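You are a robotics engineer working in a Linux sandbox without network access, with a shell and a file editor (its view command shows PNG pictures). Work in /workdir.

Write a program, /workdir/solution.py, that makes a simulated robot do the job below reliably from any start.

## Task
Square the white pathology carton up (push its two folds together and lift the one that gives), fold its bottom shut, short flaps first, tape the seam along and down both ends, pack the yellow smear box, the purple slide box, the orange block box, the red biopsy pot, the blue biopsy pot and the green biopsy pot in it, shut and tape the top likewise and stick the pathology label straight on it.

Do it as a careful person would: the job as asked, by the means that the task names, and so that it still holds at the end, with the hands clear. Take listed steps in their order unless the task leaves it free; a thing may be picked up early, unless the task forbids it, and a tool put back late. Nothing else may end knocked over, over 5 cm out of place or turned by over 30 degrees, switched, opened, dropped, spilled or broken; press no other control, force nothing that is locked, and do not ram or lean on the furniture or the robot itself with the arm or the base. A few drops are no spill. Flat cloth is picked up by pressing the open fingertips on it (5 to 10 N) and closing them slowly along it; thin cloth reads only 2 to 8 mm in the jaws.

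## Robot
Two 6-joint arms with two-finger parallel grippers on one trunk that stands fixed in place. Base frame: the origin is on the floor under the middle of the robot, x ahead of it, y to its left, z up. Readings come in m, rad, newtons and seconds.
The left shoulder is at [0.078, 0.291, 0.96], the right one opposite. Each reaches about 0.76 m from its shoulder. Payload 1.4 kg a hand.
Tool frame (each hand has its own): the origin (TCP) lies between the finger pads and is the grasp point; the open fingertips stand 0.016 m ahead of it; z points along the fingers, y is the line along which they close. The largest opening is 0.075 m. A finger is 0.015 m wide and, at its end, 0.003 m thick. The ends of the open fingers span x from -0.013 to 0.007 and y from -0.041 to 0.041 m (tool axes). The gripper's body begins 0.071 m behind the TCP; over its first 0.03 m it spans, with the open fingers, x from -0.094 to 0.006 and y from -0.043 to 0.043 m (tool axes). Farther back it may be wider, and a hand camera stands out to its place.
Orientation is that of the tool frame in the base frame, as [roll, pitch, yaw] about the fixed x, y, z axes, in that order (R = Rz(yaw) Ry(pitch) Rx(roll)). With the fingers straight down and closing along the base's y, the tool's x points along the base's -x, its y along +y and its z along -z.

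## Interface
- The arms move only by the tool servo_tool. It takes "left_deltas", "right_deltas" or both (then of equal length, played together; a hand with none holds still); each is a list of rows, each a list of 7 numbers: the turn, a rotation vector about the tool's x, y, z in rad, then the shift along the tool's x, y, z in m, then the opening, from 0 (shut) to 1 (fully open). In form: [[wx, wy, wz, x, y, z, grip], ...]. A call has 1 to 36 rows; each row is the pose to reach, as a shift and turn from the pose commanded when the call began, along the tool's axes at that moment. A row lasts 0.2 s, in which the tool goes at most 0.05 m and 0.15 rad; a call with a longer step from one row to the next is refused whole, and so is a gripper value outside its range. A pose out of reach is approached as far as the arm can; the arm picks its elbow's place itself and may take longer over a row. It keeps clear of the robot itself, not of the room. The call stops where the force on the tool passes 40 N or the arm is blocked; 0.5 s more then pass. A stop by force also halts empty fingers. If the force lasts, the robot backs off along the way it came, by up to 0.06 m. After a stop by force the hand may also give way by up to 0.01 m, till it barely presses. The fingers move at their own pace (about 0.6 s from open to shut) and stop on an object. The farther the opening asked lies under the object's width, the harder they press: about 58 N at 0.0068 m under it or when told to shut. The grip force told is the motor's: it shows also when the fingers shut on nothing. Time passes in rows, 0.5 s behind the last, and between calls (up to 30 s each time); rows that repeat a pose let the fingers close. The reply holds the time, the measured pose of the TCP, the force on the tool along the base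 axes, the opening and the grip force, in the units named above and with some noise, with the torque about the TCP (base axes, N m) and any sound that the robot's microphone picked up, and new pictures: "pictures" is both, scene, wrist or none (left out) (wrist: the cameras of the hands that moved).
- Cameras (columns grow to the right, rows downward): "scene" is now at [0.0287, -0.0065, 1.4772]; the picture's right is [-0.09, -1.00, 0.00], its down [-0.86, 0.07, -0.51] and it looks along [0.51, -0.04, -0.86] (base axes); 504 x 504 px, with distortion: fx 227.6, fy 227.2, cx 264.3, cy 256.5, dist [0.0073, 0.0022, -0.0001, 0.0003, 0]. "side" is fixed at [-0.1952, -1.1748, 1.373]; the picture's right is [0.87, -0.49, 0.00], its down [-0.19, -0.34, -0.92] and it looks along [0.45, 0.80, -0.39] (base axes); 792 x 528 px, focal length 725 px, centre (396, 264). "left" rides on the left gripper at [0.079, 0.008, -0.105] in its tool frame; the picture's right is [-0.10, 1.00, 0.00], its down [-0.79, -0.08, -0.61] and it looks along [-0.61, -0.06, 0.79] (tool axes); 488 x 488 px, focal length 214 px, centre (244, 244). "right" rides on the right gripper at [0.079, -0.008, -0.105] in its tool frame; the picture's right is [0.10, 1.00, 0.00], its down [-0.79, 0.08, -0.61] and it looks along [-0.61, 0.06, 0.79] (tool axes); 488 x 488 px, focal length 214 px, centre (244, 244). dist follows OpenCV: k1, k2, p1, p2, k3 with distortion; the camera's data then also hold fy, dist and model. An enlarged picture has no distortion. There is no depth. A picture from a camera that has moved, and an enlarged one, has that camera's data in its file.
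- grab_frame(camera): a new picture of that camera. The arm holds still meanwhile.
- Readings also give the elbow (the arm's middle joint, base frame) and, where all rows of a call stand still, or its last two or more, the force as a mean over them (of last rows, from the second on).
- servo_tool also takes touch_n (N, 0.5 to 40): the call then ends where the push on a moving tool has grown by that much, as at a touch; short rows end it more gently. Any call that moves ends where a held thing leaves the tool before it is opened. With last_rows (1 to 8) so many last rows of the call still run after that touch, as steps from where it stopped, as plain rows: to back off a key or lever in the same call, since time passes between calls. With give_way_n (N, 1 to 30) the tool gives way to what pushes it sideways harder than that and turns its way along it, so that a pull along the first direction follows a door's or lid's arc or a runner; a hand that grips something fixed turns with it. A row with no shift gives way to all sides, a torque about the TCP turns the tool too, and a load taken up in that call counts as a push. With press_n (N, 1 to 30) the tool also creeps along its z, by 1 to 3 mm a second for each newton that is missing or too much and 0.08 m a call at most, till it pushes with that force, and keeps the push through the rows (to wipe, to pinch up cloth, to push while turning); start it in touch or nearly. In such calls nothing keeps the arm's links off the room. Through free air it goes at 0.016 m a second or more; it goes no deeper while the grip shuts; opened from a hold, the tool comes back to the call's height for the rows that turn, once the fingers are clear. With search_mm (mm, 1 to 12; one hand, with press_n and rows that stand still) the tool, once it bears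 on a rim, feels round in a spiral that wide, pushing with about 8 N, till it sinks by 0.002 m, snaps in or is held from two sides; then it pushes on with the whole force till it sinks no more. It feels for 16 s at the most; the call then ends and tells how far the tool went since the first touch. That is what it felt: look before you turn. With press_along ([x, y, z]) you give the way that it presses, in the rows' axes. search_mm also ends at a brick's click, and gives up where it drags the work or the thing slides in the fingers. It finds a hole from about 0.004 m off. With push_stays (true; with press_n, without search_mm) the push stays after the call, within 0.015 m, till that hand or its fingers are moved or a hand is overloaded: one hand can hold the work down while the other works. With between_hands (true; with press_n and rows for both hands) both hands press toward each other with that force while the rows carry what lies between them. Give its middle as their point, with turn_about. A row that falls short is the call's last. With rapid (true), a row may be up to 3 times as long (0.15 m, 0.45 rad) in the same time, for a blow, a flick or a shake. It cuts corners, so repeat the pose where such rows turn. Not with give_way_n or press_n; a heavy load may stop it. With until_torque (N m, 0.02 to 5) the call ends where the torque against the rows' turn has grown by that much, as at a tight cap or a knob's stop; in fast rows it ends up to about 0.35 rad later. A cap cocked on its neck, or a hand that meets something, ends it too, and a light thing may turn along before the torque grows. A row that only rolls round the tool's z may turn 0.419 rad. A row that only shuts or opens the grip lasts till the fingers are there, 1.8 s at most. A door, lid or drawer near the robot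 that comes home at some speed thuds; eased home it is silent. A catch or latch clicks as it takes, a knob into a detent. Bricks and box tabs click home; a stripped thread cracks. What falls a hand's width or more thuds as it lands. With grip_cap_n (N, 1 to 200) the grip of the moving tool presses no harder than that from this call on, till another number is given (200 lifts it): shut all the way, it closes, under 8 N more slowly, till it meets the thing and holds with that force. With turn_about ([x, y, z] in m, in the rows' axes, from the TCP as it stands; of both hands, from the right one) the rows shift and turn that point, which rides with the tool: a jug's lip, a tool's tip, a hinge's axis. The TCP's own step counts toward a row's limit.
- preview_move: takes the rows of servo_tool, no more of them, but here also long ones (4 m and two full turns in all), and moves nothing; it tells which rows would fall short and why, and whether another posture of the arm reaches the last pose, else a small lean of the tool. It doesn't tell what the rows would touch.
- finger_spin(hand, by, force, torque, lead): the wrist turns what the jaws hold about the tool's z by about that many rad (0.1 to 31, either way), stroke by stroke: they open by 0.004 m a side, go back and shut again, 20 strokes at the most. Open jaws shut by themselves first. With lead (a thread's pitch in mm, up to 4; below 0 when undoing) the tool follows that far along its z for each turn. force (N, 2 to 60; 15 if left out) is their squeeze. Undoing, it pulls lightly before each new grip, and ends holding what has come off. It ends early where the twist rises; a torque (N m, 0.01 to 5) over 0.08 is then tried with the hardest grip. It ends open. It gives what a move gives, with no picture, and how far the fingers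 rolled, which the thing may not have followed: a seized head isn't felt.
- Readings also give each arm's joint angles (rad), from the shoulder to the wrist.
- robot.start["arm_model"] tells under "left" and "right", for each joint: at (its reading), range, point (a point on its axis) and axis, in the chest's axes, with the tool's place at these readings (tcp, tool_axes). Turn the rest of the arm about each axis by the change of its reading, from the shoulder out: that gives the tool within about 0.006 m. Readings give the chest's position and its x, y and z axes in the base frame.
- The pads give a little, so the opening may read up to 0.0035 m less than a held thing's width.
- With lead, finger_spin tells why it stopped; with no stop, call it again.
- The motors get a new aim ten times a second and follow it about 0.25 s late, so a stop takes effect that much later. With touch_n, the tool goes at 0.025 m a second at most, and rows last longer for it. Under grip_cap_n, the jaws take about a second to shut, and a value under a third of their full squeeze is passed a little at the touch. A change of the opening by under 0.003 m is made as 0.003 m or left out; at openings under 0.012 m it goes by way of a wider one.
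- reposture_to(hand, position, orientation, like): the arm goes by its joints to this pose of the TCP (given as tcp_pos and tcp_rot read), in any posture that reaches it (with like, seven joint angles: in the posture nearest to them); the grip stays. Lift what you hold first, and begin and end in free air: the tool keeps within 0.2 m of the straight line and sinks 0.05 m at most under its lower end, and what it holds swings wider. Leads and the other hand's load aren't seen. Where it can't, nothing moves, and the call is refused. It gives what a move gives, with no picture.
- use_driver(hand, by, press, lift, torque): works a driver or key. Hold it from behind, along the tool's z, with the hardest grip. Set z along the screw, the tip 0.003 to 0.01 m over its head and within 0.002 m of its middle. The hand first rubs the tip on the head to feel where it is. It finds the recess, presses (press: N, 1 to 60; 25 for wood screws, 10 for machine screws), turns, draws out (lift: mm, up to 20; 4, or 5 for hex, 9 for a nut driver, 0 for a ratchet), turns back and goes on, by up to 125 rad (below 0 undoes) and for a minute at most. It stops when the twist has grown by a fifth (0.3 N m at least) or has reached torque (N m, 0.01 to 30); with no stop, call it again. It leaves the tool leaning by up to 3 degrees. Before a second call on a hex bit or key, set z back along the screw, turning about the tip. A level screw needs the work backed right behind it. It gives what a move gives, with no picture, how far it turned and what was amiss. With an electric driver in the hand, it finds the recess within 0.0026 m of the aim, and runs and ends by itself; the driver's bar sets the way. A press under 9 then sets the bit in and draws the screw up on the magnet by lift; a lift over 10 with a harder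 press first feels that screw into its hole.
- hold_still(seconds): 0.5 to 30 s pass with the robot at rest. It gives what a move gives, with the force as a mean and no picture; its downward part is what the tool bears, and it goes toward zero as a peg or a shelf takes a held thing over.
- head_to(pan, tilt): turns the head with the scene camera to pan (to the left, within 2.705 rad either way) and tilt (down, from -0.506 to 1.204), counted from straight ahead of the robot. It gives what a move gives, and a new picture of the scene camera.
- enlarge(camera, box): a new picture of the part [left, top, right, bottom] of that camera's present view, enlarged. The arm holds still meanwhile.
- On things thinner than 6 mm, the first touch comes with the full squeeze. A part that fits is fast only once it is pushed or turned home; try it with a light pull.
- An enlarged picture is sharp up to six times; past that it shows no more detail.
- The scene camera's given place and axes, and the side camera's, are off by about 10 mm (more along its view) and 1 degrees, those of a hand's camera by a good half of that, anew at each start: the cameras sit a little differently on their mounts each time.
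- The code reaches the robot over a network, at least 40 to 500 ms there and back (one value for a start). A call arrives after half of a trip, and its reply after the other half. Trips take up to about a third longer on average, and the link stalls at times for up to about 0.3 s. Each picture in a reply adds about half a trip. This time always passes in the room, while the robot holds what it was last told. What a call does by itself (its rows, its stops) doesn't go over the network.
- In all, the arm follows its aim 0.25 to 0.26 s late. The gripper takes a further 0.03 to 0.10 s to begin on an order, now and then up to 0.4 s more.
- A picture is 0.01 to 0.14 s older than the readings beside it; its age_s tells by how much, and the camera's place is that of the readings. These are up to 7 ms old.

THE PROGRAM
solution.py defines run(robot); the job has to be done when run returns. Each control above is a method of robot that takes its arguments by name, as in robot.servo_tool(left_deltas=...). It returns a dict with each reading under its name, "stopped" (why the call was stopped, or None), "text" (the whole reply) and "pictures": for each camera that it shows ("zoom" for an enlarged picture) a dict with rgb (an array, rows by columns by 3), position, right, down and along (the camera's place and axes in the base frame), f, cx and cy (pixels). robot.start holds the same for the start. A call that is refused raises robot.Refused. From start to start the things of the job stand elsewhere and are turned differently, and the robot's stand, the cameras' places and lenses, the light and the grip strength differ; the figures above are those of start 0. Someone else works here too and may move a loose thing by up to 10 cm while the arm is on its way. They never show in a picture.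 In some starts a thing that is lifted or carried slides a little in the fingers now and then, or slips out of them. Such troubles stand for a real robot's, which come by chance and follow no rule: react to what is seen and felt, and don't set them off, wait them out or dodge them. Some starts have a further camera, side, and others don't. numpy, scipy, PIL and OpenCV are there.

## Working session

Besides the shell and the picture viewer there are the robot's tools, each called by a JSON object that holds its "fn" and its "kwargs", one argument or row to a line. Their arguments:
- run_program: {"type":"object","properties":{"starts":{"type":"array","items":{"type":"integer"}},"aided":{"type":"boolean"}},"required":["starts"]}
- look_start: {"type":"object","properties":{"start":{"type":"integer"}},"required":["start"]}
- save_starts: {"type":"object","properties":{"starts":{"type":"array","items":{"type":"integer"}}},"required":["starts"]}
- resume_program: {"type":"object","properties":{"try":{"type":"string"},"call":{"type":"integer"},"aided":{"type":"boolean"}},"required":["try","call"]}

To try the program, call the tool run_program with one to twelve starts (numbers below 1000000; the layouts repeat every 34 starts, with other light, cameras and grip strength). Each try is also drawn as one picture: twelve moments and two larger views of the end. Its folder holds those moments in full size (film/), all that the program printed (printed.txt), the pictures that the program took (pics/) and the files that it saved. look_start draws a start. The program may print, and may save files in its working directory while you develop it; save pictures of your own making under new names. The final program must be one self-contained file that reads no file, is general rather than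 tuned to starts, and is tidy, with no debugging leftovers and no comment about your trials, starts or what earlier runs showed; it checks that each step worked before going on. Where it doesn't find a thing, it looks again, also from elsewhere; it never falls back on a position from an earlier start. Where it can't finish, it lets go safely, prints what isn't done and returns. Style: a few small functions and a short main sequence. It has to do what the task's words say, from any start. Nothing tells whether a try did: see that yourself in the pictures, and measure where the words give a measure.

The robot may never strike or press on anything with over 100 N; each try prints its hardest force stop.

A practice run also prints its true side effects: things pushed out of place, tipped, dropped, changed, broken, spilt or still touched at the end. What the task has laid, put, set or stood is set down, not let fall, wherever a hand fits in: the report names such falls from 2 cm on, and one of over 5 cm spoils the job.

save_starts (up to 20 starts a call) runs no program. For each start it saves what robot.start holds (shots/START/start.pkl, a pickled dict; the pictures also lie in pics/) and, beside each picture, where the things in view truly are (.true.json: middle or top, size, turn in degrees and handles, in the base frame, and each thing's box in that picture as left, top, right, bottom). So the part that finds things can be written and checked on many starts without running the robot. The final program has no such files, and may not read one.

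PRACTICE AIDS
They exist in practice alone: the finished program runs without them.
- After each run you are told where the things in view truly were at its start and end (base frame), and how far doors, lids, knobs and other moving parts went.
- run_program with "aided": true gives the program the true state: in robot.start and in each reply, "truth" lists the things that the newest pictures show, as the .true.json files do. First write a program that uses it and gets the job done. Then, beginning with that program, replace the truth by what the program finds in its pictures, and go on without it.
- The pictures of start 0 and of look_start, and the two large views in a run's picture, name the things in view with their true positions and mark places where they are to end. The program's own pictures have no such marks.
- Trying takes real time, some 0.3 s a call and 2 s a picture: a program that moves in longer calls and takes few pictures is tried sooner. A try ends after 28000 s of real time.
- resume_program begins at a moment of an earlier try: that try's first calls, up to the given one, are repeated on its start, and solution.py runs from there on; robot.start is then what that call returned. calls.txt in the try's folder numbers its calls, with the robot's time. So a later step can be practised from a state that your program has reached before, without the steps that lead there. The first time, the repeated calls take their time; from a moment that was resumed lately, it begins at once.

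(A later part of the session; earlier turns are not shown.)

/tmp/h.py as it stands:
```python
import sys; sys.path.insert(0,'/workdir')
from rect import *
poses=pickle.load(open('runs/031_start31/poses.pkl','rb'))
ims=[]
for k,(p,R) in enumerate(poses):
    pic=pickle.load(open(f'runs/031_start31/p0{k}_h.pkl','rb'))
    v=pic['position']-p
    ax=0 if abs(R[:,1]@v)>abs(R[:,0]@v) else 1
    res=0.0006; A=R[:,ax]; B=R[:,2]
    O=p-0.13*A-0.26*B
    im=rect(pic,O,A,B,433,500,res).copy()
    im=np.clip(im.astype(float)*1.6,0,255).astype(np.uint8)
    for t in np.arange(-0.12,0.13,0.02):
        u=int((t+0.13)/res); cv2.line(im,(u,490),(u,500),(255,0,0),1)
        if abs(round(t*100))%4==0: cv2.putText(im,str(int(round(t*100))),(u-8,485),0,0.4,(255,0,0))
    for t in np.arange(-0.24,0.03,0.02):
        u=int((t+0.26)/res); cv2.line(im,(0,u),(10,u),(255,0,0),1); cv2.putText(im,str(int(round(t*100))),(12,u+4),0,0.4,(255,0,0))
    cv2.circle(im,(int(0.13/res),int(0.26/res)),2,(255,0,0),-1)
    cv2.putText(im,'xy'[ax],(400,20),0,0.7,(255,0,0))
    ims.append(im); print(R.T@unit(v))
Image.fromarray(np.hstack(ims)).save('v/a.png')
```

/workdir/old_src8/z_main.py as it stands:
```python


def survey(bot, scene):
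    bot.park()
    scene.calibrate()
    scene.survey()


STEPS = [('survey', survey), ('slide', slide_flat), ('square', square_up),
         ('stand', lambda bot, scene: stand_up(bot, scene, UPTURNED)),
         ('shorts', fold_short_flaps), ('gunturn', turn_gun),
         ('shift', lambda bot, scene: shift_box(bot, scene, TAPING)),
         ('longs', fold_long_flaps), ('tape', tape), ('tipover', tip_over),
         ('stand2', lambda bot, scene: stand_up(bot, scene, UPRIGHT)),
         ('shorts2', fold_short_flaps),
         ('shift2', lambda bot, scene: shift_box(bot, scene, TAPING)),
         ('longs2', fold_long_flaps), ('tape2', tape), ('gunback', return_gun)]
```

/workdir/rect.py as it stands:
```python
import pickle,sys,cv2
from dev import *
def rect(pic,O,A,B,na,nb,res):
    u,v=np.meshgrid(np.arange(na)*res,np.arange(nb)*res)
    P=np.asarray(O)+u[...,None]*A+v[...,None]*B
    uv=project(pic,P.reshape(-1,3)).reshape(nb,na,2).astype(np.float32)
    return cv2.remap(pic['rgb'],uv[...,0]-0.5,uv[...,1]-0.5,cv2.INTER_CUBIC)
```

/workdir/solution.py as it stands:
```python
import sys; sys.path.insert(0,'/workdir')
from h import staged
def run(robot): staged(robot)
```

```bash
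cd /workdir && ls && ls src && cat merge.sh && cat go.sh && cat build.sh && du -sh runs && wc -l src/*.py
```

```text
__pycache__
body.py
build.sh
cnt
collect.py
conf.json
dev.py
dry.sh
e1.py
e2.py
e3.py
e4.py
e5.py
e6.py
ed.py
fake
go.sh
h.py
kin.py
lay.py
main.py
merge.sh
mkfake.py
mot.py
off.py
old_src12
old_src13
old_src14
old_src15
old_src16
old_src17
old_src19
old_src7
old_src8
pics
rect.py
resume.txt
runs
s1.py
s10.py
s2.py
s3.py
s4.py
s5.py
s6.py
s7.py
s8.py
s9.py
safe_104.py
sheet.sh
sheetn.sh
shots
solution.py
src
stale
start0
t1.py
t10.py
t11.py
t12.py
t13.py
t14.py
t15.py
t16.py
t17.py
t18.py
t19.py
t2.py
t20.py
t21.py
t22.py
t23.py
t24.py
t25.py
t26.py
t27.py
t28.py
t29.py
t3.py
t30.py
t31.py
t32.py
t33.py
t4.py
t5.py
t6.py
t7.py
t8.py
t9.py
tools_m.py
use.sh
v
vt.py
a_motion.py
b_eyes.py
b_scene.py
c_job.py
d_tape.py
e_pack.py
f_label.py
y_job.py
z_main.py
#!/bin/bash
# writes the self-contained solution.py from src/
cd /workdir; cat src/[a-y]_*.py | grep -v -E '^\s*dev\(' > solution.py; python -m pyflakes solution.py 2>/dev/null; python -c "import solution"; wc -l solution.py
#!/bin/bash
# go.sh "runs/N stage"|"" until "talk,stages" [start|all]: build, configure the dev stub, dry run; ONLY=a,b picks the steps
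cd /workdir; ./build.sh; export OMP_NUM_THREADS=1 OPENBLAS_NUM_THREADS=1
printf "import sys; sys.path.insert(0,'/workdir')\nfrom h import staged\ndef run(robot): staged(robot)\n" > solution.py
python - "$1" "$2" "$3" "$ONLY" <<'Q'
import sys,json; json.dump({'from':sys.argv[1],'until':sys.argv[2],'talk':sys.argv[3].split(','),'only':[s for s in sys.argv[4].split(',') if s]},open('/workdir/conf.json','w'))
Q
[ "$4" = none ] || python h.py $4 2>&1 | tail -${TAIL:-36} | cut -c1-${CUT:-220}
#!/bin/bash
cat /workdir/src/[a-z]_*.py > /workdir/main.py
4.3G	runs
   496 src/a_motion.py
   150 src/b_eyes.py
   550 src/b_scene.py
   483 src/c_job.py
   210 src/d_tape.py
   124 src/e_pack.py
   102 src/f_label.py
    50 src/y_job.py
     4 src/z_main.py
  2169 total
```

```bash
cd /workdir && ./merge.sh && cp solution.py safe_104.py && cp src/*.py old_src17/ && ls runs | wc -l && ls runs | sed 's/_start.*//' | sort -n | uniq | tr '\n' ' '
```

```text
2111 solution.py
210
003 004 005 006 007 008 009 010 011 012 013 014 015 016 017 018 019 020 021 022 023 024 025 026 027 028 029 030 031 032 033 034 035 036 037 038 039 040 041 042 043 044 045 046 047 048 049 050 051 052 053 054 055 056 057 058 059 060 061 062 063 064 065 066 067 068 069 070 071 072 073 074 075 076 077 078 079 080 081 082 083 084 085 086 087 088 089 090 091 092 093 094 095 096 097 098 099 100 101 102 103 104 105 106 107 108 109 110 111 112 113 114 
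```

```bash
cd /workdir && cat src/y_job.py src/z_main.py && cat src/a_motion.py
```

```text
# ---------------------------------------------------------------- the job

def survey(bot, scene):
    bot.park()
    scene.calibrate()
    scene.survey()


def calibrate(bot, scene, h):
    scene.calibrate_hand(h)


TRIES = 8
MISHAPS = Trouble, ValueError, IndexError, cv2.error
CONTENTS = [(pack, name) for name in ITEMS]
JOB = {'finding the things': [(survey,), (calibrate, 'left'), (calibrate, 'right')],
       'squaring the carton up': [(square_up,), (stand_up, UPTURNED)],
       'shutting and taping the bottom': [(fold_short_flaps,), (turn_gun,), (fold_long_flaps,), (tape,)],
       'packing': [(tip_over,), (stand_up, UPRIGHT), *CONTENTS[:4], (swap_ends,), (shift_box, FOLDING.moved(0, 0, 0, -8)), *CONTENTS[4:]],
       'shutting and taping the top': [(fold_short_flaps,), (fold_long_flaps,), (tape,), (turn_box,), (return_gun,)],
       'labelling': [(stick_label,), (rub_label,)]}


def persist(bot, scene, step, *details):
    """Do a step; when it does not work, withdraw and begin it again."""
    for attempt in range(TRIES):
        bot.tries = attempt
        try:
            return step(bot, scene, *details)
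        except MISHAPS as trouble:
            dev('retry', trouble)
            with contextlib.suppress(*MISHAPS):
                withdraw(bot)
            if attempt == TRIES - 1:
                raise


def run(robot):
    bot = Bot(robot)
    scene = Scene(bot)
    for k, steps in enumerate(JOB.values()):
        try:
            for step in steps:
                persist(bot, scene, *step)
        except MISHAPS as trouble:
            print(f'Stopped: {trouble}. Not done:', ', '.join(list(JOB)[k:]))
            return
    print('Done.')


NAMES = 'survey calL calR square stand shorts gunturn longs tape tipover stand2 yellow purple orange red swap shift blue green shorts2 longs2 tape2 turn gunback stick rub'.split()
STEPS = [(name, lambda bot, scene, step=step: persist(bot, scene, *step)) for name, step in zip(NAMES, sum(JOB.values(), []))]
"""Squares a flat carton up, shuts and tapes its bottom, packs it, shuts and tapes its top and labels it."""
import contextlib
import copy
import itertools

import cv2
import numpy as np
from scipy.optimize import least_squares
from scipy.spatial.transform import Rotation

HANDS = ('left', 'right')
ENDS = (('left', 1), ('right', -1))
TABLE = 0.74
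Z = np.array([0., 0., 1.])
NO_PUSH = np.zeros(3)


class Trouble(Exception):
    """A step did not work."""


class Unseen(Trouble):
    """A thing is not seen, or not as it should be."""


class NoWay(Trouble):
    """A hand cannot get to a pose."""


class Stopped(Trouble):
    """The robot has cut a move short."""


# ---------------------------------------------------------------- geometry

def sind(a):
    return np.sin(np.radians(a))


def cosd(a):
    return np.cos(np.radians(a))


def unit(v):
    return np.asarray(v, float) / np.linalg.norm(v)


def bearing(v):
    return np.degrees(np.arctan2(v[1], v[0]))


def wrap(a, period=360):
    return (a + period / 2) % period - period / 2


def turn(v):
    return Rotation.from_rotvec(v).as_matrix()


def turn_of(R):
    return Rotation.from_matrix(R).as_rotvec()


def yawed(a):
    return turn(np.radians(a) * Z)


def frame(z, x):
    z = unit(z)
    x = unit(x - z * (x @ z))
    return np.column_stack([x, np.cross(z, x), z])


def lean(ahead, side, pitch, tilt=0):
    """Tool frame that points down, pitched toward ahead and tilted toward side, with its camera behind."""
    return frame(sind(pitch) * ahead + cosd(pitch) * (sind(tilt) * side - cosd(tilt) * Z), -ahead)


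def grid(*lines):
    return np.stack(np.meshgrid(*lines), -1).reshape(-1, len(lines))


def beads(*segments):
    """Spheres (x, y, z, radius) along segments (start, end, radius)."""
    rows = [np.r_[p, r] for a, b, r in segments
            for p in np.linspace(a, b, 2 + int(np.linalg.norm(np.subtract(b, a)) / max(r, 0.012)))]
    return np.array(rows).reshape(-1, 4)


def distance(points, block):
    """Signed distance of points from a block (centre, axes, half sizes)."""
    centre, axes, half = block
    d = np.abs((points - centre) @ axes) - half
    return np.linalg.norm(np.maximum(d, 0), axis=-1) + np.minimum(d.max(-1), 0)


# ---------------------------------------------------------------- arms

class Chain:
    """Kinematics of one arm."""
    USED = [0, 1, 3, 4, 5, 6]
    SHY = np.array([1, 1, 14, 1, 1, 1])  # A straight elbow does not bend again.

    def __init__(self, start, name):
        model, chest = start['arm_model'][name], np.array(start['chest position'])
        self.zero = np.array(model['at'])[self.USED]
        self.low, self.high = np.array(model['range'])[self.USED].T
        self.points = np.array(model['point'])[self.USED] + chest
        self.axes = np.array([unit(a) for a in np.array(model['axis'])[self.USED]])
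        self.cross = np.array([np.cross(np.eye(3), a) for a in self.axes])
        self.tcp = np.array(model['tcp']) + chest
        self.tool = Rotation.from_matrix(np.array(model['tool_axes']).T).as_matrix()

    def links(self, q):
        """Tool place and frame, joint places and joint axes, for one posture or many."""
        d = (np.asarray(q) - self.zero)[..., None, None]
        turns = np.eye(3) + np.sin(d) * self.cross + (1 - np.cos(d)) * (self.cross @ self.cross)
        R, t = np.broadcast_to(np.eye(3), d.shape[:-3] + (3, 3)), 0
        points, axes = [], []
        for k, (p, a) in enumerate(zip(self.points, self.axes)):
            points.append(R @ p + t)
            axes.append(R @ a)
            R = R @ turns[..., k, :, :]
            t = points[-1] - R @ p
        return R @ self.tcp + t, R @ self.tool, np.stack(points, -2), np.stack(axes, -2)

    def pose(self, q):
        return self.links(q)[:2]

    def jacobian(self, q):
        p, _, points, axes = self.links(q)
        return np.vstack([np.cross(axes, p - points).T, axes.T])

    def near(self, p, R, q, rounds=40, tip=NO_PUSH, margin=0):
        """The posture next to q that comes nearest to a pose of the tip, and by how much it misses; the turn gives way first."""
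        low, high = self.low + margin * self.SHY, self.high - margin
        for _ in range(rounds):
            p0, R0, points, axes = self.links(q)
            p0 = p0 + R0 @ tip
            miss = np.r_[p - p0, 0.03 * turn_of(R @ R0.T)]
            J = np.vstack([np.cross(axes, p0 - points).T, 0.03 * axes.T])
            for _ in range(3):
                step = J.T @ np.linalg.solve(J @ J.T + 2e-5 * np.eye(6), miss)
                free = np.where(step > 0, q < high, q > low) | (step == 0)
                if free.all():
                    break
                J *= free
            q = np.clip(q + step * 0.4 / max(0.4, np.abs(step).max()), low, high)
            if np.abs(step).max() < 1e-4:
                break
        return q, np.linalg.norm(miss)

    def solve(self, p, R, tip=NO_PUSH, most=1e-4):
        """A posture for a pose of the tip, or None."""
        facing = np.radians(bearing(p - R @ (tip + [0.044, 0, 0.15]) - self.points[0])) * self.axes[0][2]
        found = []
        for roll in (0, -1.6, 1.6):
            found.append(self.near(p, R, np.array([facing, 0.4, 1.4, 0.6, 1.57, roll]), 25, tip, 0.04))
            if found[-1][1] < 1e-4:
                break
        q, miss = min(found, key=lambda result: result[1])
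        return q if miss < most else None

    def slack(self, q):
        return np.minimum(q - self.low, self.high - q).min()


class Arm:
    """One arm: where its tip is wanted, how hard it is to push, and the command that makes the soft joints do so.
    told is the arm as its readings and commands have it; chain is the arm with the offsets of its joints and its base."""
    MISS = 0.008
    STIFFNESS = np.array([80., 80., 80., 10., 10., 10.])
    FRICTION, DRAG = np.array([[0.0045, 0.0078, 0.006, 0.0195, 0.0195, 0.016], [0.001, 0.002, 0.0023, 0.0057, 0.004, 0.004]])
    SAG = np.array([0, -0.0038, -0.0036, 0, 0, 0])
    PALM = beads(*[((x, -0.028, -0.086), (x, 0.028, -0.086), 0.017) for x in (-0.079, -0.044, -0.009)],
                 ((-0.044, 0, -0.125), (-0.044, 0, -0.17), 0.036),
                 ((0.085, 0, -0.108), (0.085, 0, -0.108), 0.022), ((0.085, 0, -0.108), (-0.01, 0, -0.14), 0.008))
    FINGER = beads(((0.004, 0.001, 0.014), (0.002, 0.007, -0.015), 0.003), ((0.002, 0.007, -0.015), (-0.004, 0.015, -0.06), 0.009),
                   ((-0.011, 0.001, 0.014), (-0.036, 0.005, -0.017), 0.003), ((-0.036, 0.005, -0.017), (-0.083, 0.008, -0.056), 0.006),
                   ((-0.02, 0.015, -0.035), (-0.055, 0.015, -0.058), 0.01))

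    def __init__(self, name, start):
        self.name = name
        self.told, self.chain = Chain(start, name), Chain(start, name)
        self.limits = np.array([self.told.low + 0.028 * Chain.SHY, self.told.high - 0.035])
        self.grip = 1.0
        self.tip = np.zeros(3)
        self.read(start)
        self.sent = self.reading
        self.restart()
        self.drop()

    def read(self, reply):
        self.reading = np.array(reply[self.name + '_tcp_pos']), Rotation.from_euler('xyz', reply[self.name + '_tcp_rot']).as_matrix()
        self.q = self.told.near(*self.reading, np.array(reply[self.name + '_joint angles'])[Chain.USED], 5)[0]
        self.pos, self.rot = self.chain.pose(self.q)
        self.width = reply[self.name + '_gripper_width']

    def restart(self):
        self.p, self.R = self.pos, self.rot
        self.wanted = self.turned = self.q
        self.push = NO_PUSH
        self.way, self.bend, self.trim, self.friction = np.zeros((4, 6))

    def correct(self, offsets, shift):
        self.chain.zero, self.chain.points, self.chain.tcp = self.told.zero - offsets, self.told.points + shift, self.told.tcp + shift
        (self.pos, self.rot), (self.p, self.R) = self.chain.pose(self.q), self.chain.pose(self.wanted)

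    def take(self, weight, centre, shape):
        self.weight, self.centre, self.cargo = weight, np.asarray(centre, float), shape
        self.source, self.span = (self.p, self.R), self.width

    def drop(self):
        self.take(0.0, NO_PUSH, beads())

    @contextlib.contextmanager
    def bare(self):
        """Leave what the hand holds out of its body for a while."""
        cargo, self.cargo = self.cargo, beads()
        try:
            yield
        finally:
            self.cargo = cargo

    @property
    def at(self):
        return self.pos + self.rot @ self.tip

    @property
    def goal(self):
        return self.p + self.R @ self.tip

    def holds(self, width):
        return abs(self.width - width) < 0.006

    def error(self):
        return np.linalg.norm(self.at - self.goal) + 0.1 * np.linalg.norm(turn_of(self.rot @ self.R.T))

    def posture(self, p, R, most=1e-4):
        return self.chain.solve(p, R, self.tip, most)

    def reaches(self, *poses):
        return all(self.posture(*pose[:2]) is not None for pose in poses)

    def softness(self, way):
        """How far the tool's command has to lead for each newton that the tip pushes this way."""
        J = self.chain.jacobian(self.wanted)
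        return np.linalg.norm(J[:3] @ (J.T @ np.r_[way, np.cross(self.R @ self.tip, way)] / self.STIFFNESS))

    def lead(self):
        return self.way * self.friction + self.bend

    def command(self):
        return (*self.told.pose(np.clip(self.wanted + self.lead() + self.trim, *self.limits)), self.grip)

    def aim(self, q, grip, push):
        """The joints give under the push and the load, and their friction grows with all that they bear."""
        self.p, self.R, points, axes = self.chain.links(q)
        self.wanted, self.grip, self.push = q, grip, push

        def torque(place, force, joints=6):
            return (np.cross(place - points, force) * axes).sum(1) * (np.arange(6) < joints)

        pushing, lifting = torque(self.goal, push), torque(self.p + self.R @ self.centre, self.weight * Z)
        own = (torque(points[1:3].mean(0), 15 * Z, 2) + torque(points[2:4].mean(0), 12 * Z, 3) + torque(points[4], 6 * Z, 4)
               + torque(self.p - self.R @ [0.03, 0, 0.1], 8 * Z))
        self.bend = (pushing + lifting) / self.STIFFNESS + self.SAG
        self.friction = self.FRICTION + self.DRAG * np.abs(pushing + lifting + own)
        urge = q + 0.15 * pushing / self.STIFFNESS
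        turns = np.abs(urge - self.turned) > 0.0015
        self.way = np.where(turns, np.sign(urge - self.turned), self.way)
        self.turned = np.where(turns | ((urge - self.turned) * self.way > 0), urge, self.turned)
        return self.command()

    def reach(self, p, R, grip, push):
        q, miss = self.chain.near(p, R, self.wanted, tip=self.tip, margin=0.04)
        dev('miss', self.name, miss)
        if miss > self.MISS:
            raise NoWay(f'the {self.name} hand cannot reach {np.round(p, 3)}')
        return self.aim(q, grip, push)

    def learn(self, normal=None):
        """Trim the command by what is left of the error; in touch with a face, take the face's place as felt."""
        if normal is not None:
            self.p = self.p + normal * ((self.at - self.goal) @ normal)
            before, self.wanted = self.wanted, self.chain.near(self.p, self.R, self.wanted)[0]
            self.turned = self.turned + self.wanted - before
        error = self.wanted - self.q
        trim = self.trim + error * np.where(error * self.way > 0, 0.9, 0.4)
        self.way = np.where(np.abs(error) > 0.003, np.sign(error), self.way)
        least, most = self.limits - self.wanted - self.lead()
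        self.trim = np.clip(trim, np.minimum(least, 0), np.maximum(most, 0))
        return self.command()

    def body(self, q, grip=None):
        """Centres and radii of spheres that cover the hand, its load and the arm; the upper arm's come last."""
        p, R, points, _ = self.chain.links(q)
        finger = self.FINGER + [0, 0.0375 * (self.grip if grip is None else grip), 0, 0]
        hand = np.vstack([finger, finger * [1, -1, 1, 1], self.PALM, self.cargo])
        centres, radii = [p[..., None, :] + hand[:, :3] @ np.swapaxes(R, -1, -2)], [hand[:, 3]]
        for k, count, radius in ((3, 3, 0.046), (2, 7, 0.042), (1, 6, 0.04)):
            t = np.linspace(0, 1, count)[:, None]
            centres.append(points[..., k + 1, None, :] * (1 - t) + points[..., k, None, :] * t)
            radii.append(np.full(count, radius))
        return np.concatenate(centres, -2), np.concatenate(radii)


class Bot:
    """Both arms, and the things that their free moves go round."""

    def __init__(self, robot):
        self.robot, self.last, self.tries = robot, robot.start, 0
        self.arm = {h: Arm(h, robot.start) for h in HANDS}
        level = np.eye(3)
        self.things = {'table': ([0.7, 0, TABLE - 0.1], level, [0.53, 1.2, 0.1]),
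                       'platform': ([0.0426, 0, 0.819], level, [0.1216, 0.4354, 0.035]),
                       'mast': ([-0.02, 0, 1.2], level, [0.07, 0.07, 0.4]), 'head': ([0, 0, 1.5], level, [0.13, 0.13, 0.13])}

    def call(self, name, **arguments):
        try:
            reply = getattr(self.robot, name)(**arguments)
        except self.robot.Refused as refusal:
            raise Trouble(str(refusal)) from refusal
        if 'left_tcp_pos' in reply:
            self.last = reply
            for arm in self.arm.values():
                arm.read(reply)
        return reply

    def heard(self, sound):
        return any(line.startswith('heard') and sound in line for line in self.last['text'].split('\n'))

    def play(self, rows, **options):
        """Send rows of commanded poses (p, R, grip), in as many calls as they need; a long first step is divided."""
        firsts = [(self.arm[h].sent, poses[0]) for h, poses in rows.items()]
        n = 1 + int(max(max(np.linalg.norm(b[0] - a[0]) / 0.13, np.linalg.norm(turn_of(a[1].T @ b[1])) / 0.4) for a, b in firsts))
        rows = {h: [(a[0] + t * (b[0] - a[0]), a[1] @ turn(t * turn_of(a[1].T @ b[1])), b[2]) for t in np.arange(1, n) / n] + rows[h]
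                for h, (a, b) in zip(rows, firsts)}
        done, total = 0, max(map(len, rows.values()))
        while done < total:
            deltas = {}
            for h, poses in rows.items():
                p0, R0 = self.arm[h].sent
                deltas[h] = np.array([[*turn_of(R0.T @ R), *(R0.T @ (p - p0)), g] for p, R, g in poses[done:done + 36]])
            n = min(1 + np.argmax(np.r_[np.linalg.norm(d[:-1, :3], axis=1) > 1.8, True]) for d in deltas.values())
            reply = self.call('servo_tool', rapid=True, **{h + '_deltas': d[:n].tolist() for h, d in deltas.items()}, **options)
            done += n
            for h in rows:
                arm = self.arm[h]
                arm.sent = arm.told.pose(arm.q + arm.lead()) if f'{h} hand out of reach' in reply['text'] else rows[h][done - 1][:2]
            if reply['stopped']:
                self.after_stop(rows)
                raise Stopped(reply['stopped'])

    def after_stop(self, moved):
        """A stop makes both hands' commands their measured poses; a hand that was only holding takes up its push again."""
        for h, arm in self.arm.items():
            arm.sent = arm.reading
            if h in moved or not arm.push.any():
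                arm.restart()
        for h, arm in self.arm.items():
            if arm.push.any():
                push, arm.push = arm.push, NO_PUSH
                self.go(h, push=push)

    def move(self, paths, speed=0.15, spin=0.6, rest=1, **options):
        """paths: hand -> waypoints (p, R, grip, push), None or left out for unchanged, passed in step by the hands."""
        rows, arms = {h: [] for h in paths}, {h: copy.copy(self.arm[h]) for h in paths}
        for k in range(max(map(len, paths.values()))):
            legs, n = {}, 1
            for h, way in paths.items():
                arm = arms[h]
                now = (arm.goal, arm.R, arm.grip, arm.push)
                p, R, grip, push = [a if b is None else b for a, b in zip(now, (*way[min(k, len(way) - 1)], None, None, None))]
                legs[h] = now, p - now[0], turn_of(arm.R.T @ R), grip, push - arm.push
                n = max(n, *(np.linalg.norm(legs[h][i]) / most for i, most in ((1, 0.2 * speed), (2, 0.2 * spin), (4, 2))))
            n = int(np.ceil(n - 1e-6))
            for h, (now, shift, twist, grip, more) in legs.items():
                rows[h] += [arms[h].reach(now[0] + shift * t, now[1] @ turn(twist * t), grip, now[3] + more * t)
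                            for t in np.arange(1, n + 1) / n]
        for h in paths:
            vars(self.arm[h]).update(vars(arms[h]))
        self.play({h: r + r[-1:] * rest for h, r in rows.items()}, **options)

    def go(self, h, p=None, R=None, grip=None, push=None, **options):
        self.move({h: [(p, R, grip, push)]}, **options)

    def both(self, steps, **options):
        self.move({h: [step[h] for step in steps] for h in steps[0]}, **options)

    def release(self, h, grip):
        """Open the fingers, and only then lift the cap on their force."""
        self.go(h, grip=grip, rest=2)
        self.go(h, rest=0, grip_cap_n=200)

    def use(self, tip):
        for arm in self.arm.values():
            arm.tip = tip

    def settle(self, *hands, within=0.002, tries=2):
        for _ in range(tries):
            off = [h for h in hands or HANDS if self.arm[h].error() > within]
            if any(self.arm[h].error() > 0.07 for h in off):
                raise Trouble('a hand is held up')
            if off:
                self.play({h: [self.arm[h].learn()] * 2 for h in off})

    def track(self, steps, speed=0.05, within=0.004, most=8):
        """Pass the steps one by one; what a tip falls short by is added to its push, up to most newtons."""
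        extra = {h: NO_PUSH for h in steps[0]}
        for step in steps:
            for _ in range(3):
                self.move({h: [(p, R, g, push + extra[h])] for h, (p, R, g, push) in step.items()}, speed=speed, rest=0)
                short = {h: self.arm[h].goal - self.arm[h].at for h in step}
                for h in step:
                    more = extra[h] + 180 * short[h]
                    extra[h] = more * most / max(np.linalg.norm(more), most)
                if max(map(np.linalg.norm, short.values())) < within:
                    break

    def clearance(self, h, q, grip=None, but=()):
        """The least gap between an arm in these postures and the things, the other arm and its own shoulder."""
        arm, other = self.arm[h], self.arm[HANDS[h == 'left']]
        centres, radii = arm.body(q, grip)
        gaps = [(distance(centres, block) - radii)[..., :-6].min(-1) for name, block in self.things.items() if name not in but]
        for mine, places, sizes in ((slice(None), *other.body(other.wanted)),
                                    (slice(-16), arm.chain.points[1] - np.outer([0, 0.05, 0.1], Z), 0.035)):
            squares = (centres[..., mine, :] ** 2).sum(-1)[..., None] + (places ** 2).sum(-1) - 2 * centres[..., mine, :] @ places.T
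            gaps.append((np.sqrt(np.abs(squares)) - radii[mine, None] - sizes).min((-1, -2)) - 0.015)
        return np.min(gaps, axis=0)

    def leeway(self, h, poses, grip=None, but=()):
        """The least gap round a hand at these poses, less a little where it can hardly reach them; -1 where it cannot."""
        arm = self.arm[h]
        postures = [arm.posture(*pose[:2]) for pose in poses]
        if any(q is None for q in postures):
            return -1
        return min(0.015, self.clearance(h, np.array(postures), grip, ('table', *but)).min()) - 0.05 * max(0, 0.3 - min(map(arm.chain.slack, postures)))

    def route(self, h, goal, grip, but):
        """Postures from the present one to the goal, by way of two others where the straight way is not clear."""
        arm, chance = self.arm[h], np.random.default_rng(self.tries)
        ends = np.array([arm.wanted, goal])
        room = self.clearance(h, ends, grip, but)

        def judged(middle):
            corners = np.vstack([ends[0], middle, ends[1]])
            way = np.vstack([np.linspace(a, b, 2 + int(np.abs(b - a).max() / 0.04))[1:] for a, b in zip(corners, corners[1:])])
            wanted = np.min([np.abs(way - q).max(1) * 0.06 + r - 0.004 for q, r in zip(ends, room)], axis=0).clip(None, 0.03)
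            lack = (wanted - self.clearance(h, way, grip, but)).clip(0)
            cost = 80 * np.linalg.norm(lack) + np.linalg.norm(np.diff(corners, axis=0), axis=1).sum()
            return cost, (lack / np.maximum(wanted, 0.006)).max(), middle, way

        def shifted(shift, back):
            return np.array([arm.chain.near(p + shift - back * R[:, 2], R, q, 8, margin=0.08)[0] for q, p, R in zip(ends, *arm.chain.pose(ends))])

        best = judged(np.linspace(*ends, 4)[1:3])
        for shifts in (grid([0], [0], [0, 0.04, 0.08, 0.14]), grid([-0.08, 0], [-0.09, 0, 0.09], [0.08, 0.14, 0.2])):
            if best[1] > 0.1:
                best = min([best] + [judged(shifted(shift, back)) for shift in shifts for back in (0, 0.05)], key=lambda way: way[0])
        for k in range(1000):
            if best[1] < min(0.1 + k / 1000, 0.6):
                return best[3]
            trial = best[2] + chance.normal(0, chance.choice([0.04, 0.1, 0.25]), 6) * chance.choice([[1, 0], [0, 1], [1, 1]])[:, None]
            best = min(best, judged(np.clip(trial, arm.chain.low + 0.05 * Chain.SHY, arm.chain.high - 0.08)), key=lambda way: way[0])
        raise NoWay(f'the {h} hand finds no free way')

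    def travel(self, h, p, R, grip=None, speed=0.35, but=()):
        """Move a hand's tip through free air to a pose."""
        arm = self.arm[h]
        grip = arm.grip if grip is None else grip
        goal = arm.posture(p, R, arm.MISS)
        if goal is None:
            raise NoWay(f'the {h} hand cannot reach {np.round(p, 3)}')
        dev('miss', h, 0.03 * np.linalg.norm(turn_of(R.T @ arm.chain.pose(goal)[1])))
        self.settle(h, within=0.014)
        arm.trim = np.zeros(6)
        way = np.vstack([arm.wanted, self.route(h, goal, max(grip, arm.grip), but)])
        places, frames = arm.chain.pose(way)
        twists = Rotation.from_matrix(frames[1:] @ frames[:-1].transpose(0, 2, 1)).magnitude()
        lengths = np.max([np.linalg.norm(np.diff(places, axis=0), axis=1), 0.28 * twists, 0.28 * np.abs(np.diff(way, axis=0)).max(1)], axis=0)
        along = np.r_[0, np.cumsum(lengths + 1e-6)]
        n = 2 + int(1.3 * along[-1] / (0.2 * speed))
        t = np.arange(1, n + 1) / n
        marks = along[-1] * (0.5 * t + 0.25 * (1 - np.cos(np.pi * t)))
        rows = [arm.aim(q, grip, NO_PUSH) for q in np.column_stack([np.interp(marks, along, joint) for joint in way.T])]
        self.play({h: rows + rows[-1:]})

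    def park(self, *hands):
        """Put hands aside, out of the head camera's view of the table; if none are named, those that are free."""
        for h, side in ENDS:
            arm, out = self.arm[h], yawed(55 * side)
            place = np.array([0.25, 0.57 * side, 1.0])
            if (h in hands or not (hands or arm.weight or arm.push.any())) and np.linalg.norm(arm.p - place) > 0.01:
                R = lean(out[:, 0], out[:, 1], 15)
                self.travel(h, place + R @ arm.tip, R)
```

```bash
cd /workdir && grep -n "runs/" h.py mkfake.py | head; ls fake | head; du -sh shots fake pics v cnt; for d in runs/*; do n=${d#runs/}; n=${n%%_*}; if [ $((10#$n)) -lt 104 ]; then rm -rf $d/*; fi; done; du -sh runs
```

```text
0.pkl
1.pkl
10.pkl
11.pkl
12.pkl
13.pkl
14.pkl
15.pkl
16.pkl
17.pkl
167M	shots
25M	fake
4.0K	pics
2.0M	v
4.0K	cnt
2.4G	runs
```

```bash
cd /workdir && NOROUTE=1 CUT=330 TAIL=40 G=-0.012 S=0 timeout 550 ./go.sh "" rub "all" all; ./merge.sh
```

```text
1 | yellow more yel=11@
5 | gunturn rest=[30 -39 69]@0.013
6 | stand more stand=l[1 50 -20 0]@-0.0
19 | stick bend=64@(10, 0.0001)
20 | stick bend=48@(0, 0.0001)
23 | stand more stand=r[-1 55 0 1]@0.007 | longs more way0=7@l[1 -1 48] | tipover dev=4@rclasp:1627 | yellow dev=5@lput_item:1976 | purple dev=7@lput_item:1980 | orange dev=5@lput_item:1976 | red dev=5@lput_item:1976 | blue dev=8@lput_item:1986 | green dev=8@lput_item:1986
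25 | purple more pur=21@
26 | stand more stand=l[1 55 0 1]@0.002
28 | yellow more yel=11@
31 | orange more ora=-20@
32 | gunturn rest=[26 -10 -59]@0.009
33 | gunturn rest=[35 -39 58]@0.012 | purple more tiltpur=-0.041@ | purple more pur=27@
2111 solution.py
```

{"fn": "run_program", "kwargs": {
  "starts": [1000,1001,1002,1003,1004,1005,1006,1007,1008,1009,1010,1011]
}}

```text
start 1000: the program ran to its end; ended at 1917 s after 1075 calls; force stops 0; side effects: none; picture: runs/115_start1000/film.png
truly, at the start (base frame, m): white pathology carton middle [0.47, 0.032, 0.742], turned -78.0 degrees; yellow smear box middle [0.385, 0.374, 0.755], turned -71.0 degrees; white pathology carton inside top [0.427, 0.023, 0.818], turned -78.0 degrees; purple slide box middle [0.547, 0.423, 0.759], turned -70.0 degrees; orange block box middle [0.466, 0.399, 0.761], turned -77.0 degrees; red biopsy pot middle [0.575, 0.333, 0.765], turned -73.0 degrees; blue biopsy pot middle [0.494, 0.308, 0.765], turned -73.0 degrees; green biopsy pot middle [0.412, 0.283, 0.765], turned -73.0 degrees; pathology label middle [0.495, -0.501, 0.815], turned -81.0 degrees; white pathology carton front bottom flap middle [0.384, 0.013, 0.742], turned to 0.0 degrees (shut 90.0, open 0.0); white pathology carton left bottom flap middle [0.38, 0.048, 0.748], turned to 0.0 degrees (shut 90.0, open 0.0); white pathology carton back bottom flap middle [0.415, -0.133, 0.751], turned to 0.0 degrees (shut 90.0, open 0.0); white pathology carton right bottom flap middle [0.427, -0.167, 0.744], turned to -0.0 degrees (shut 90.0, open 0.0); white pathology carton left wall middle [0.463, 0.066, 0.748], turned to 2.0 degrees (shut 90.0, open 0.0); white pathology carton back wall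 middle [0.502, -0.114, 0.751], turned to 178.0 degrees (shut 90.0, open 0.0); white pathology carton right wall middle [0.51, -0.149, 0.744], turned to 2.0 degrees (shut 90.0, open 0.0)
truly, at the end (base frame, m): white pathology carton middle [0.438, 0.011, 0.792], turned 91.0 degrees; yellow smear box middle [0.487, 0.008, 0.756], turned 91.0 degrees; white pathology carton inside top [0.514, 0.012, 0.748], turned 91.0 degrees; purple slide box middle [0.546, 0.012, 0.762], turned -88.0 degrees; orange block box middle [0.483, 0.081, 0.764], turned 92.0 degrees; red biopsy pot middle [0.552, 0.078, 0.768], turned 79.0 degrees; blue biopsy pot middle [0.541, -0.05, 0.768], turned -71.0 degrees; green biopsy pot middle [0.473, -0.056, 0.768], turned -80.0 degrees; pathology label middle [0.481, 0.011, 0.845], turned 0.0 degrees; label feeder middle [0.521, -0.497, 0.777], turned -81.0 degrees; specimen tray middle [0.478, 0.36, 0.746], turned -73.0 degrees; red tape gun middle [0.505, -0.329, 0.769], turned 7.0 degrees
truly, parts that move: white pathology carton front bottom flap turns from 90 (shut) to 0 (open) degrees: 0 at the start, -0.5 to 90.3 on the way, 90 at the end; white pathology carton left bottom flap turns from 90 (shut) to 0 (open) degrees: 0 at the start, 0 to 148.8 on the way, 89.7 at the end; white pathology carton back bottom flap turns from 90 (shut) to 0 (open) degrees: 0 at the start, -17 to 90.3 on the way, 90 at the end; white pathology carton right bottom flap turns from 90 (shut) to 0 (open) degrees: -0 at the start, -0 to 138 on the way, 89.7 at the end; white pathology carton left wall turns from 90 (shut) to 0 (open) degrees: 2 at the start, 2 to 135 on the way, 88.9 at the end; white pathology carton back wall turns from 90 (shut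) to 0 (open) degrees: 178 at the start, 45 to 178 on the way, 91.1 at the end; white pathology carton right wall turns from 90 (shut) to 0 (open) degrees: 2 at the start, 2 to 135 on the way, 88.9 at the end; white pathology carton left top flap turns from 90 (shut) to 0 (open) degrees: 0 at the start, -2.1 to 130 on the way, 89.9 at the end
Done.

start 1001: the program ran to its end; ended at 1985 s after 1128 calls; force stops 0; side effects: none; picture: runs/115_start1001/film.png
truly, at the start (base frame, m): white pathology carton middle [0.46, 0.12, 0.742], turned -90.0 degrees; yellow smear box middle [0.387, 0.427, 0.755], turned -59.0 degrees; white pathology carton inside top [0.415, 0.12, 0.818], turned -90.0 degrees; purple slide box middle [0.536, 0.509, 0.759], turned -58.0 degrees; orange block box middle [0.462, 0.468, 0.761], turned -65.0 degrees; red biopsy pot middle [0.582, 0.426, 0.765], turned -61.0 degrees; blue biopsy pot middle [0.507, 0.385, 0.765], turned -61.0 degrees; green biopsy pot middle [0.433, 0.344, 0.765], turned -61.0 degrees; pathology label middle [0.464, -0.39, 0.815], turned -90.0 degrees; white pathology carton back bottom flap middle [0.371, -0.03, 0.751], turned to 0.0 degrees (shut 90.0, open 0.0); white pathology carton front bottom flap middle [0.371, 0.12, 0.742], turned to 0.0 degrees (shut 90.0, open 0.0); white pathology carton back wall middle [0.46, -0.03, 0.751], turned to 178.0 degrees (shut 90.0, open 0.0); white pathology carton left bottom flap middle [0.375, 0.155, 0.748], turned to 0.0 degrees (shut 90.0, open 0.0); white pathology carton left wall middle [0.46, 0.155, 0.748], turned to 2.0 degrees (shut 90.0, open 0.0); white pathology carton back top flap middle [0.549, -0.03, 0.751], turned to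 0.0 degrees (shut 90.0, open 0.0); white pathology carton front top flap middle [0.549, 0.12, 0.742], turned to 0.0 degrees (shut 90.0, open 0.0)
truly, at the end (base frame, m): white pathology carton middle [0.439, 0.008, 0.792], turned 89.0 degrees; yellow smear box middle [0.478, 0.002, 0.757], turned 88.0 degrees; white pathology carton inside top [0.516, 0.007, 0.748], turned 89.0 degrees; purple slide box middle [0.55, 0.009, 0.762], turned 90.0 degrees; orange block box middle [0.489, 0.074, 0.764], turned 87.0 degrees; red biopsy pot middle [0.556, 0.07, 0.768], turned 91.0 degrees; blue biopsy pot middle [0.546, -0.052, 0.768], turned -58.0 degrees; green biopsy pot middle [0.482, -0.058, 0.768], turned -70.0 degrees; pathology label middle [0.479, 0.004, 0.846], turned -1.0 degrees; specimen tray middle [0.481, 0.433, 0.746], turned -61.0 degrees; label feeder middle [0.49, -0.39, 0.777], turned -90.0 degrees
truly, parts that move: white pathology carton back bottom flap turns from 90 (shut) to 0 (open) degrees: 0 at the start, -23.4 to 90.3 on the way, 90 at the end; white pathology carton front bottom flap turns from 90 (shut) to 0 (open) degrees: 0 at the start, -1.4 to 90.3 on the way, 90 at the end; white pathology carton back wall turns from 90 (shut) to 0 (open) degrees: 178 at the start, 45 to 178 on the way, 91 at the end; white pathology carton left bottom flap turns from 90 (shut) to 0 (open) degrees: 0 at the start, 0 to 149.3 on the way, 89.7 at the end; white pathology carton left wall turns from 90 (shut) to 0 (open) degrees: 2 at the start, 2 to 135 on the way, 89 at the end; white pathology carton back top flap turns from 90 (shut) to 0 (open) degrees: 0 at the start, -1.2 to 90.3 on the way, 90.2 at the end; white pathology carton front top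 flap turns from 90 (shut) to 0 (open) degrees: 0 at the start, -9.4 to 90.3 on the way, 90.2 at the end; white pathology carton left top flap turns from 90 (shut) to 0 (open) degrees: 0 at the start, -4 to 130 on the way, 89.9 at the end
Done.

start 1002: the program ran to its end; ended at 2318 s after 1387 calls; force stops 0; side effects: none; picture: runs/115_start1002/film.png
truly, at the start (base frame, m): white pathology carton middle [0.476, -0.02, 0.742], turned -103.0 degrees; yellow smear box middle [0.379, 0.267, 0.755], turned -56.0 degrees; white pathology carton inside top [0.432, -0.01, 0.818], turned -103.0 degrees; purple slide box middle [0.522, 0.358, 0.759], turned -55.0 degrees; orange block box middle [0.45, 0.312, 0.761], turned -62.0 degrees; red biopsy pot middle [0.573, 0.278, 0.765], turned -58.0 degrees; blue biopsy pot middle [0.501, 0.232, 0.765], turned -58.0 degrees; green biopsy pot middle [0.43, 0.186, 0.765], turned -58.0 degrees; pathology label middle [0.486, -0.575, 0.815], turned -73.0 degrees; white pathology carton back bottom flap middle [0.355, -0.146, 0.751], turned to 0.0 degrees (shut 90.0, open 0.0); white pathology carton front bottom flap middle [0.389, 0.0, 0.742], turned to 0.0 degrees (shut 90.0, open 0.0); white pathology carton right bottom flap middle [0.351, -0.181, 0.744], turned to -0.0 degrees (shut 90.0, open 0.0); white pathology carton left bottom flap middle [0.401, 0.034, 0.748], turned to 0.0 degrees (shut 90.0, open 0.0); white pathology carton back wall middle [0.442, -0.166, 0.751], turned to 178.0 degrees (shut 90.0, open 0.0); white pathology carton left wall middle [0.483, 0.015, 0.748], turned to 2.0 degrees (shut 90.0, open 0.0); specimen tray middle [0.472, 0.278, 0.746], turned -58.0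 degrees
truly, at the end (base frame, m): white pathology carton middle [0.431, 0.0, 0.792], turned 88.0 degrees; yellow smear box middle [0.473, -0.006, 0.757], turned 93.0 degrees; white pathology carton inside top [0.508, -0.002, 0.748], turned 88.0 degrees; purple slide box middle [0.547, -0.008, 0.761], turned 91.0 degrees; orange block box middle [0.47, 0.067, 0.764], turned 91.0 degrees; red biopsy pot middle [0.541, 0.061, 0.768], turned 90.0 degrees; blue biopsy pot middle [0.537, -0.07, 0.768], turned -62.0 degrees; green biopsy pot middle [0.467, -0.068, 0.768], turned -52.0 degrees; pathology label middle [0.472, -0.002, 0.845], turned -2.0 degrees; label feeder middle [0.511, -0.567, 0.777], turned -73.0 degrees; red tape gun middle [0.487, -0.363, 0.769], turned -10.0 degrees; specimen tray middle [0.472, 0.282, 0.746], turned -58.0 degrees
truly, parts that move: white pathology carton back bottom flap turns from 90 (shut) to 0 (open) degrees: 0 at the start, -16.8 to 90.3 on the way, 90 at the end; white pathology carton front bottom flap turns from 90 (shut) to 0 (open) degrees: 0 at the start, -0.6 to 90.3 on the way, 90 at the end; white pathology carton right bottom flap turns from 90 (shut) to 0 (open) degrees: -0 at the start, -0 to 141.7 on the way, 89.7 at the end; white pathology carton left bottom flap turns from 90 (shut) to 0 (open) degrees: 0 at the start, 0 to 147.1 on the way, 89.7 at the end; white pathology carton back wall turns from 90 (shut) to 0 (open) degrees: 178 at the start, 45 to 178 on the way, 90.3 at the end; white pathology carton left wall turns from 90 (shut) to 0 (open) degrees: 2 at the start, 2 to 135 on the way, 89.7 at the end; white pathology carton back top flap turns from 90 (shut) to 0 (open) degrees: 0 at the start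, -0.1 to 90.3 on the way, 90.2 at the end; white pathology carton left top flap turns from 90 (shut) to 0 (open) degrees: 0 at the start, -2.3 to 130 on the way, 89.9 at the end
Done.

start 1003: the program ran to its end; ended at 1944 s after 1062 calls; force stops 0; side effects: none; picture: runs/115_start1003/film.png
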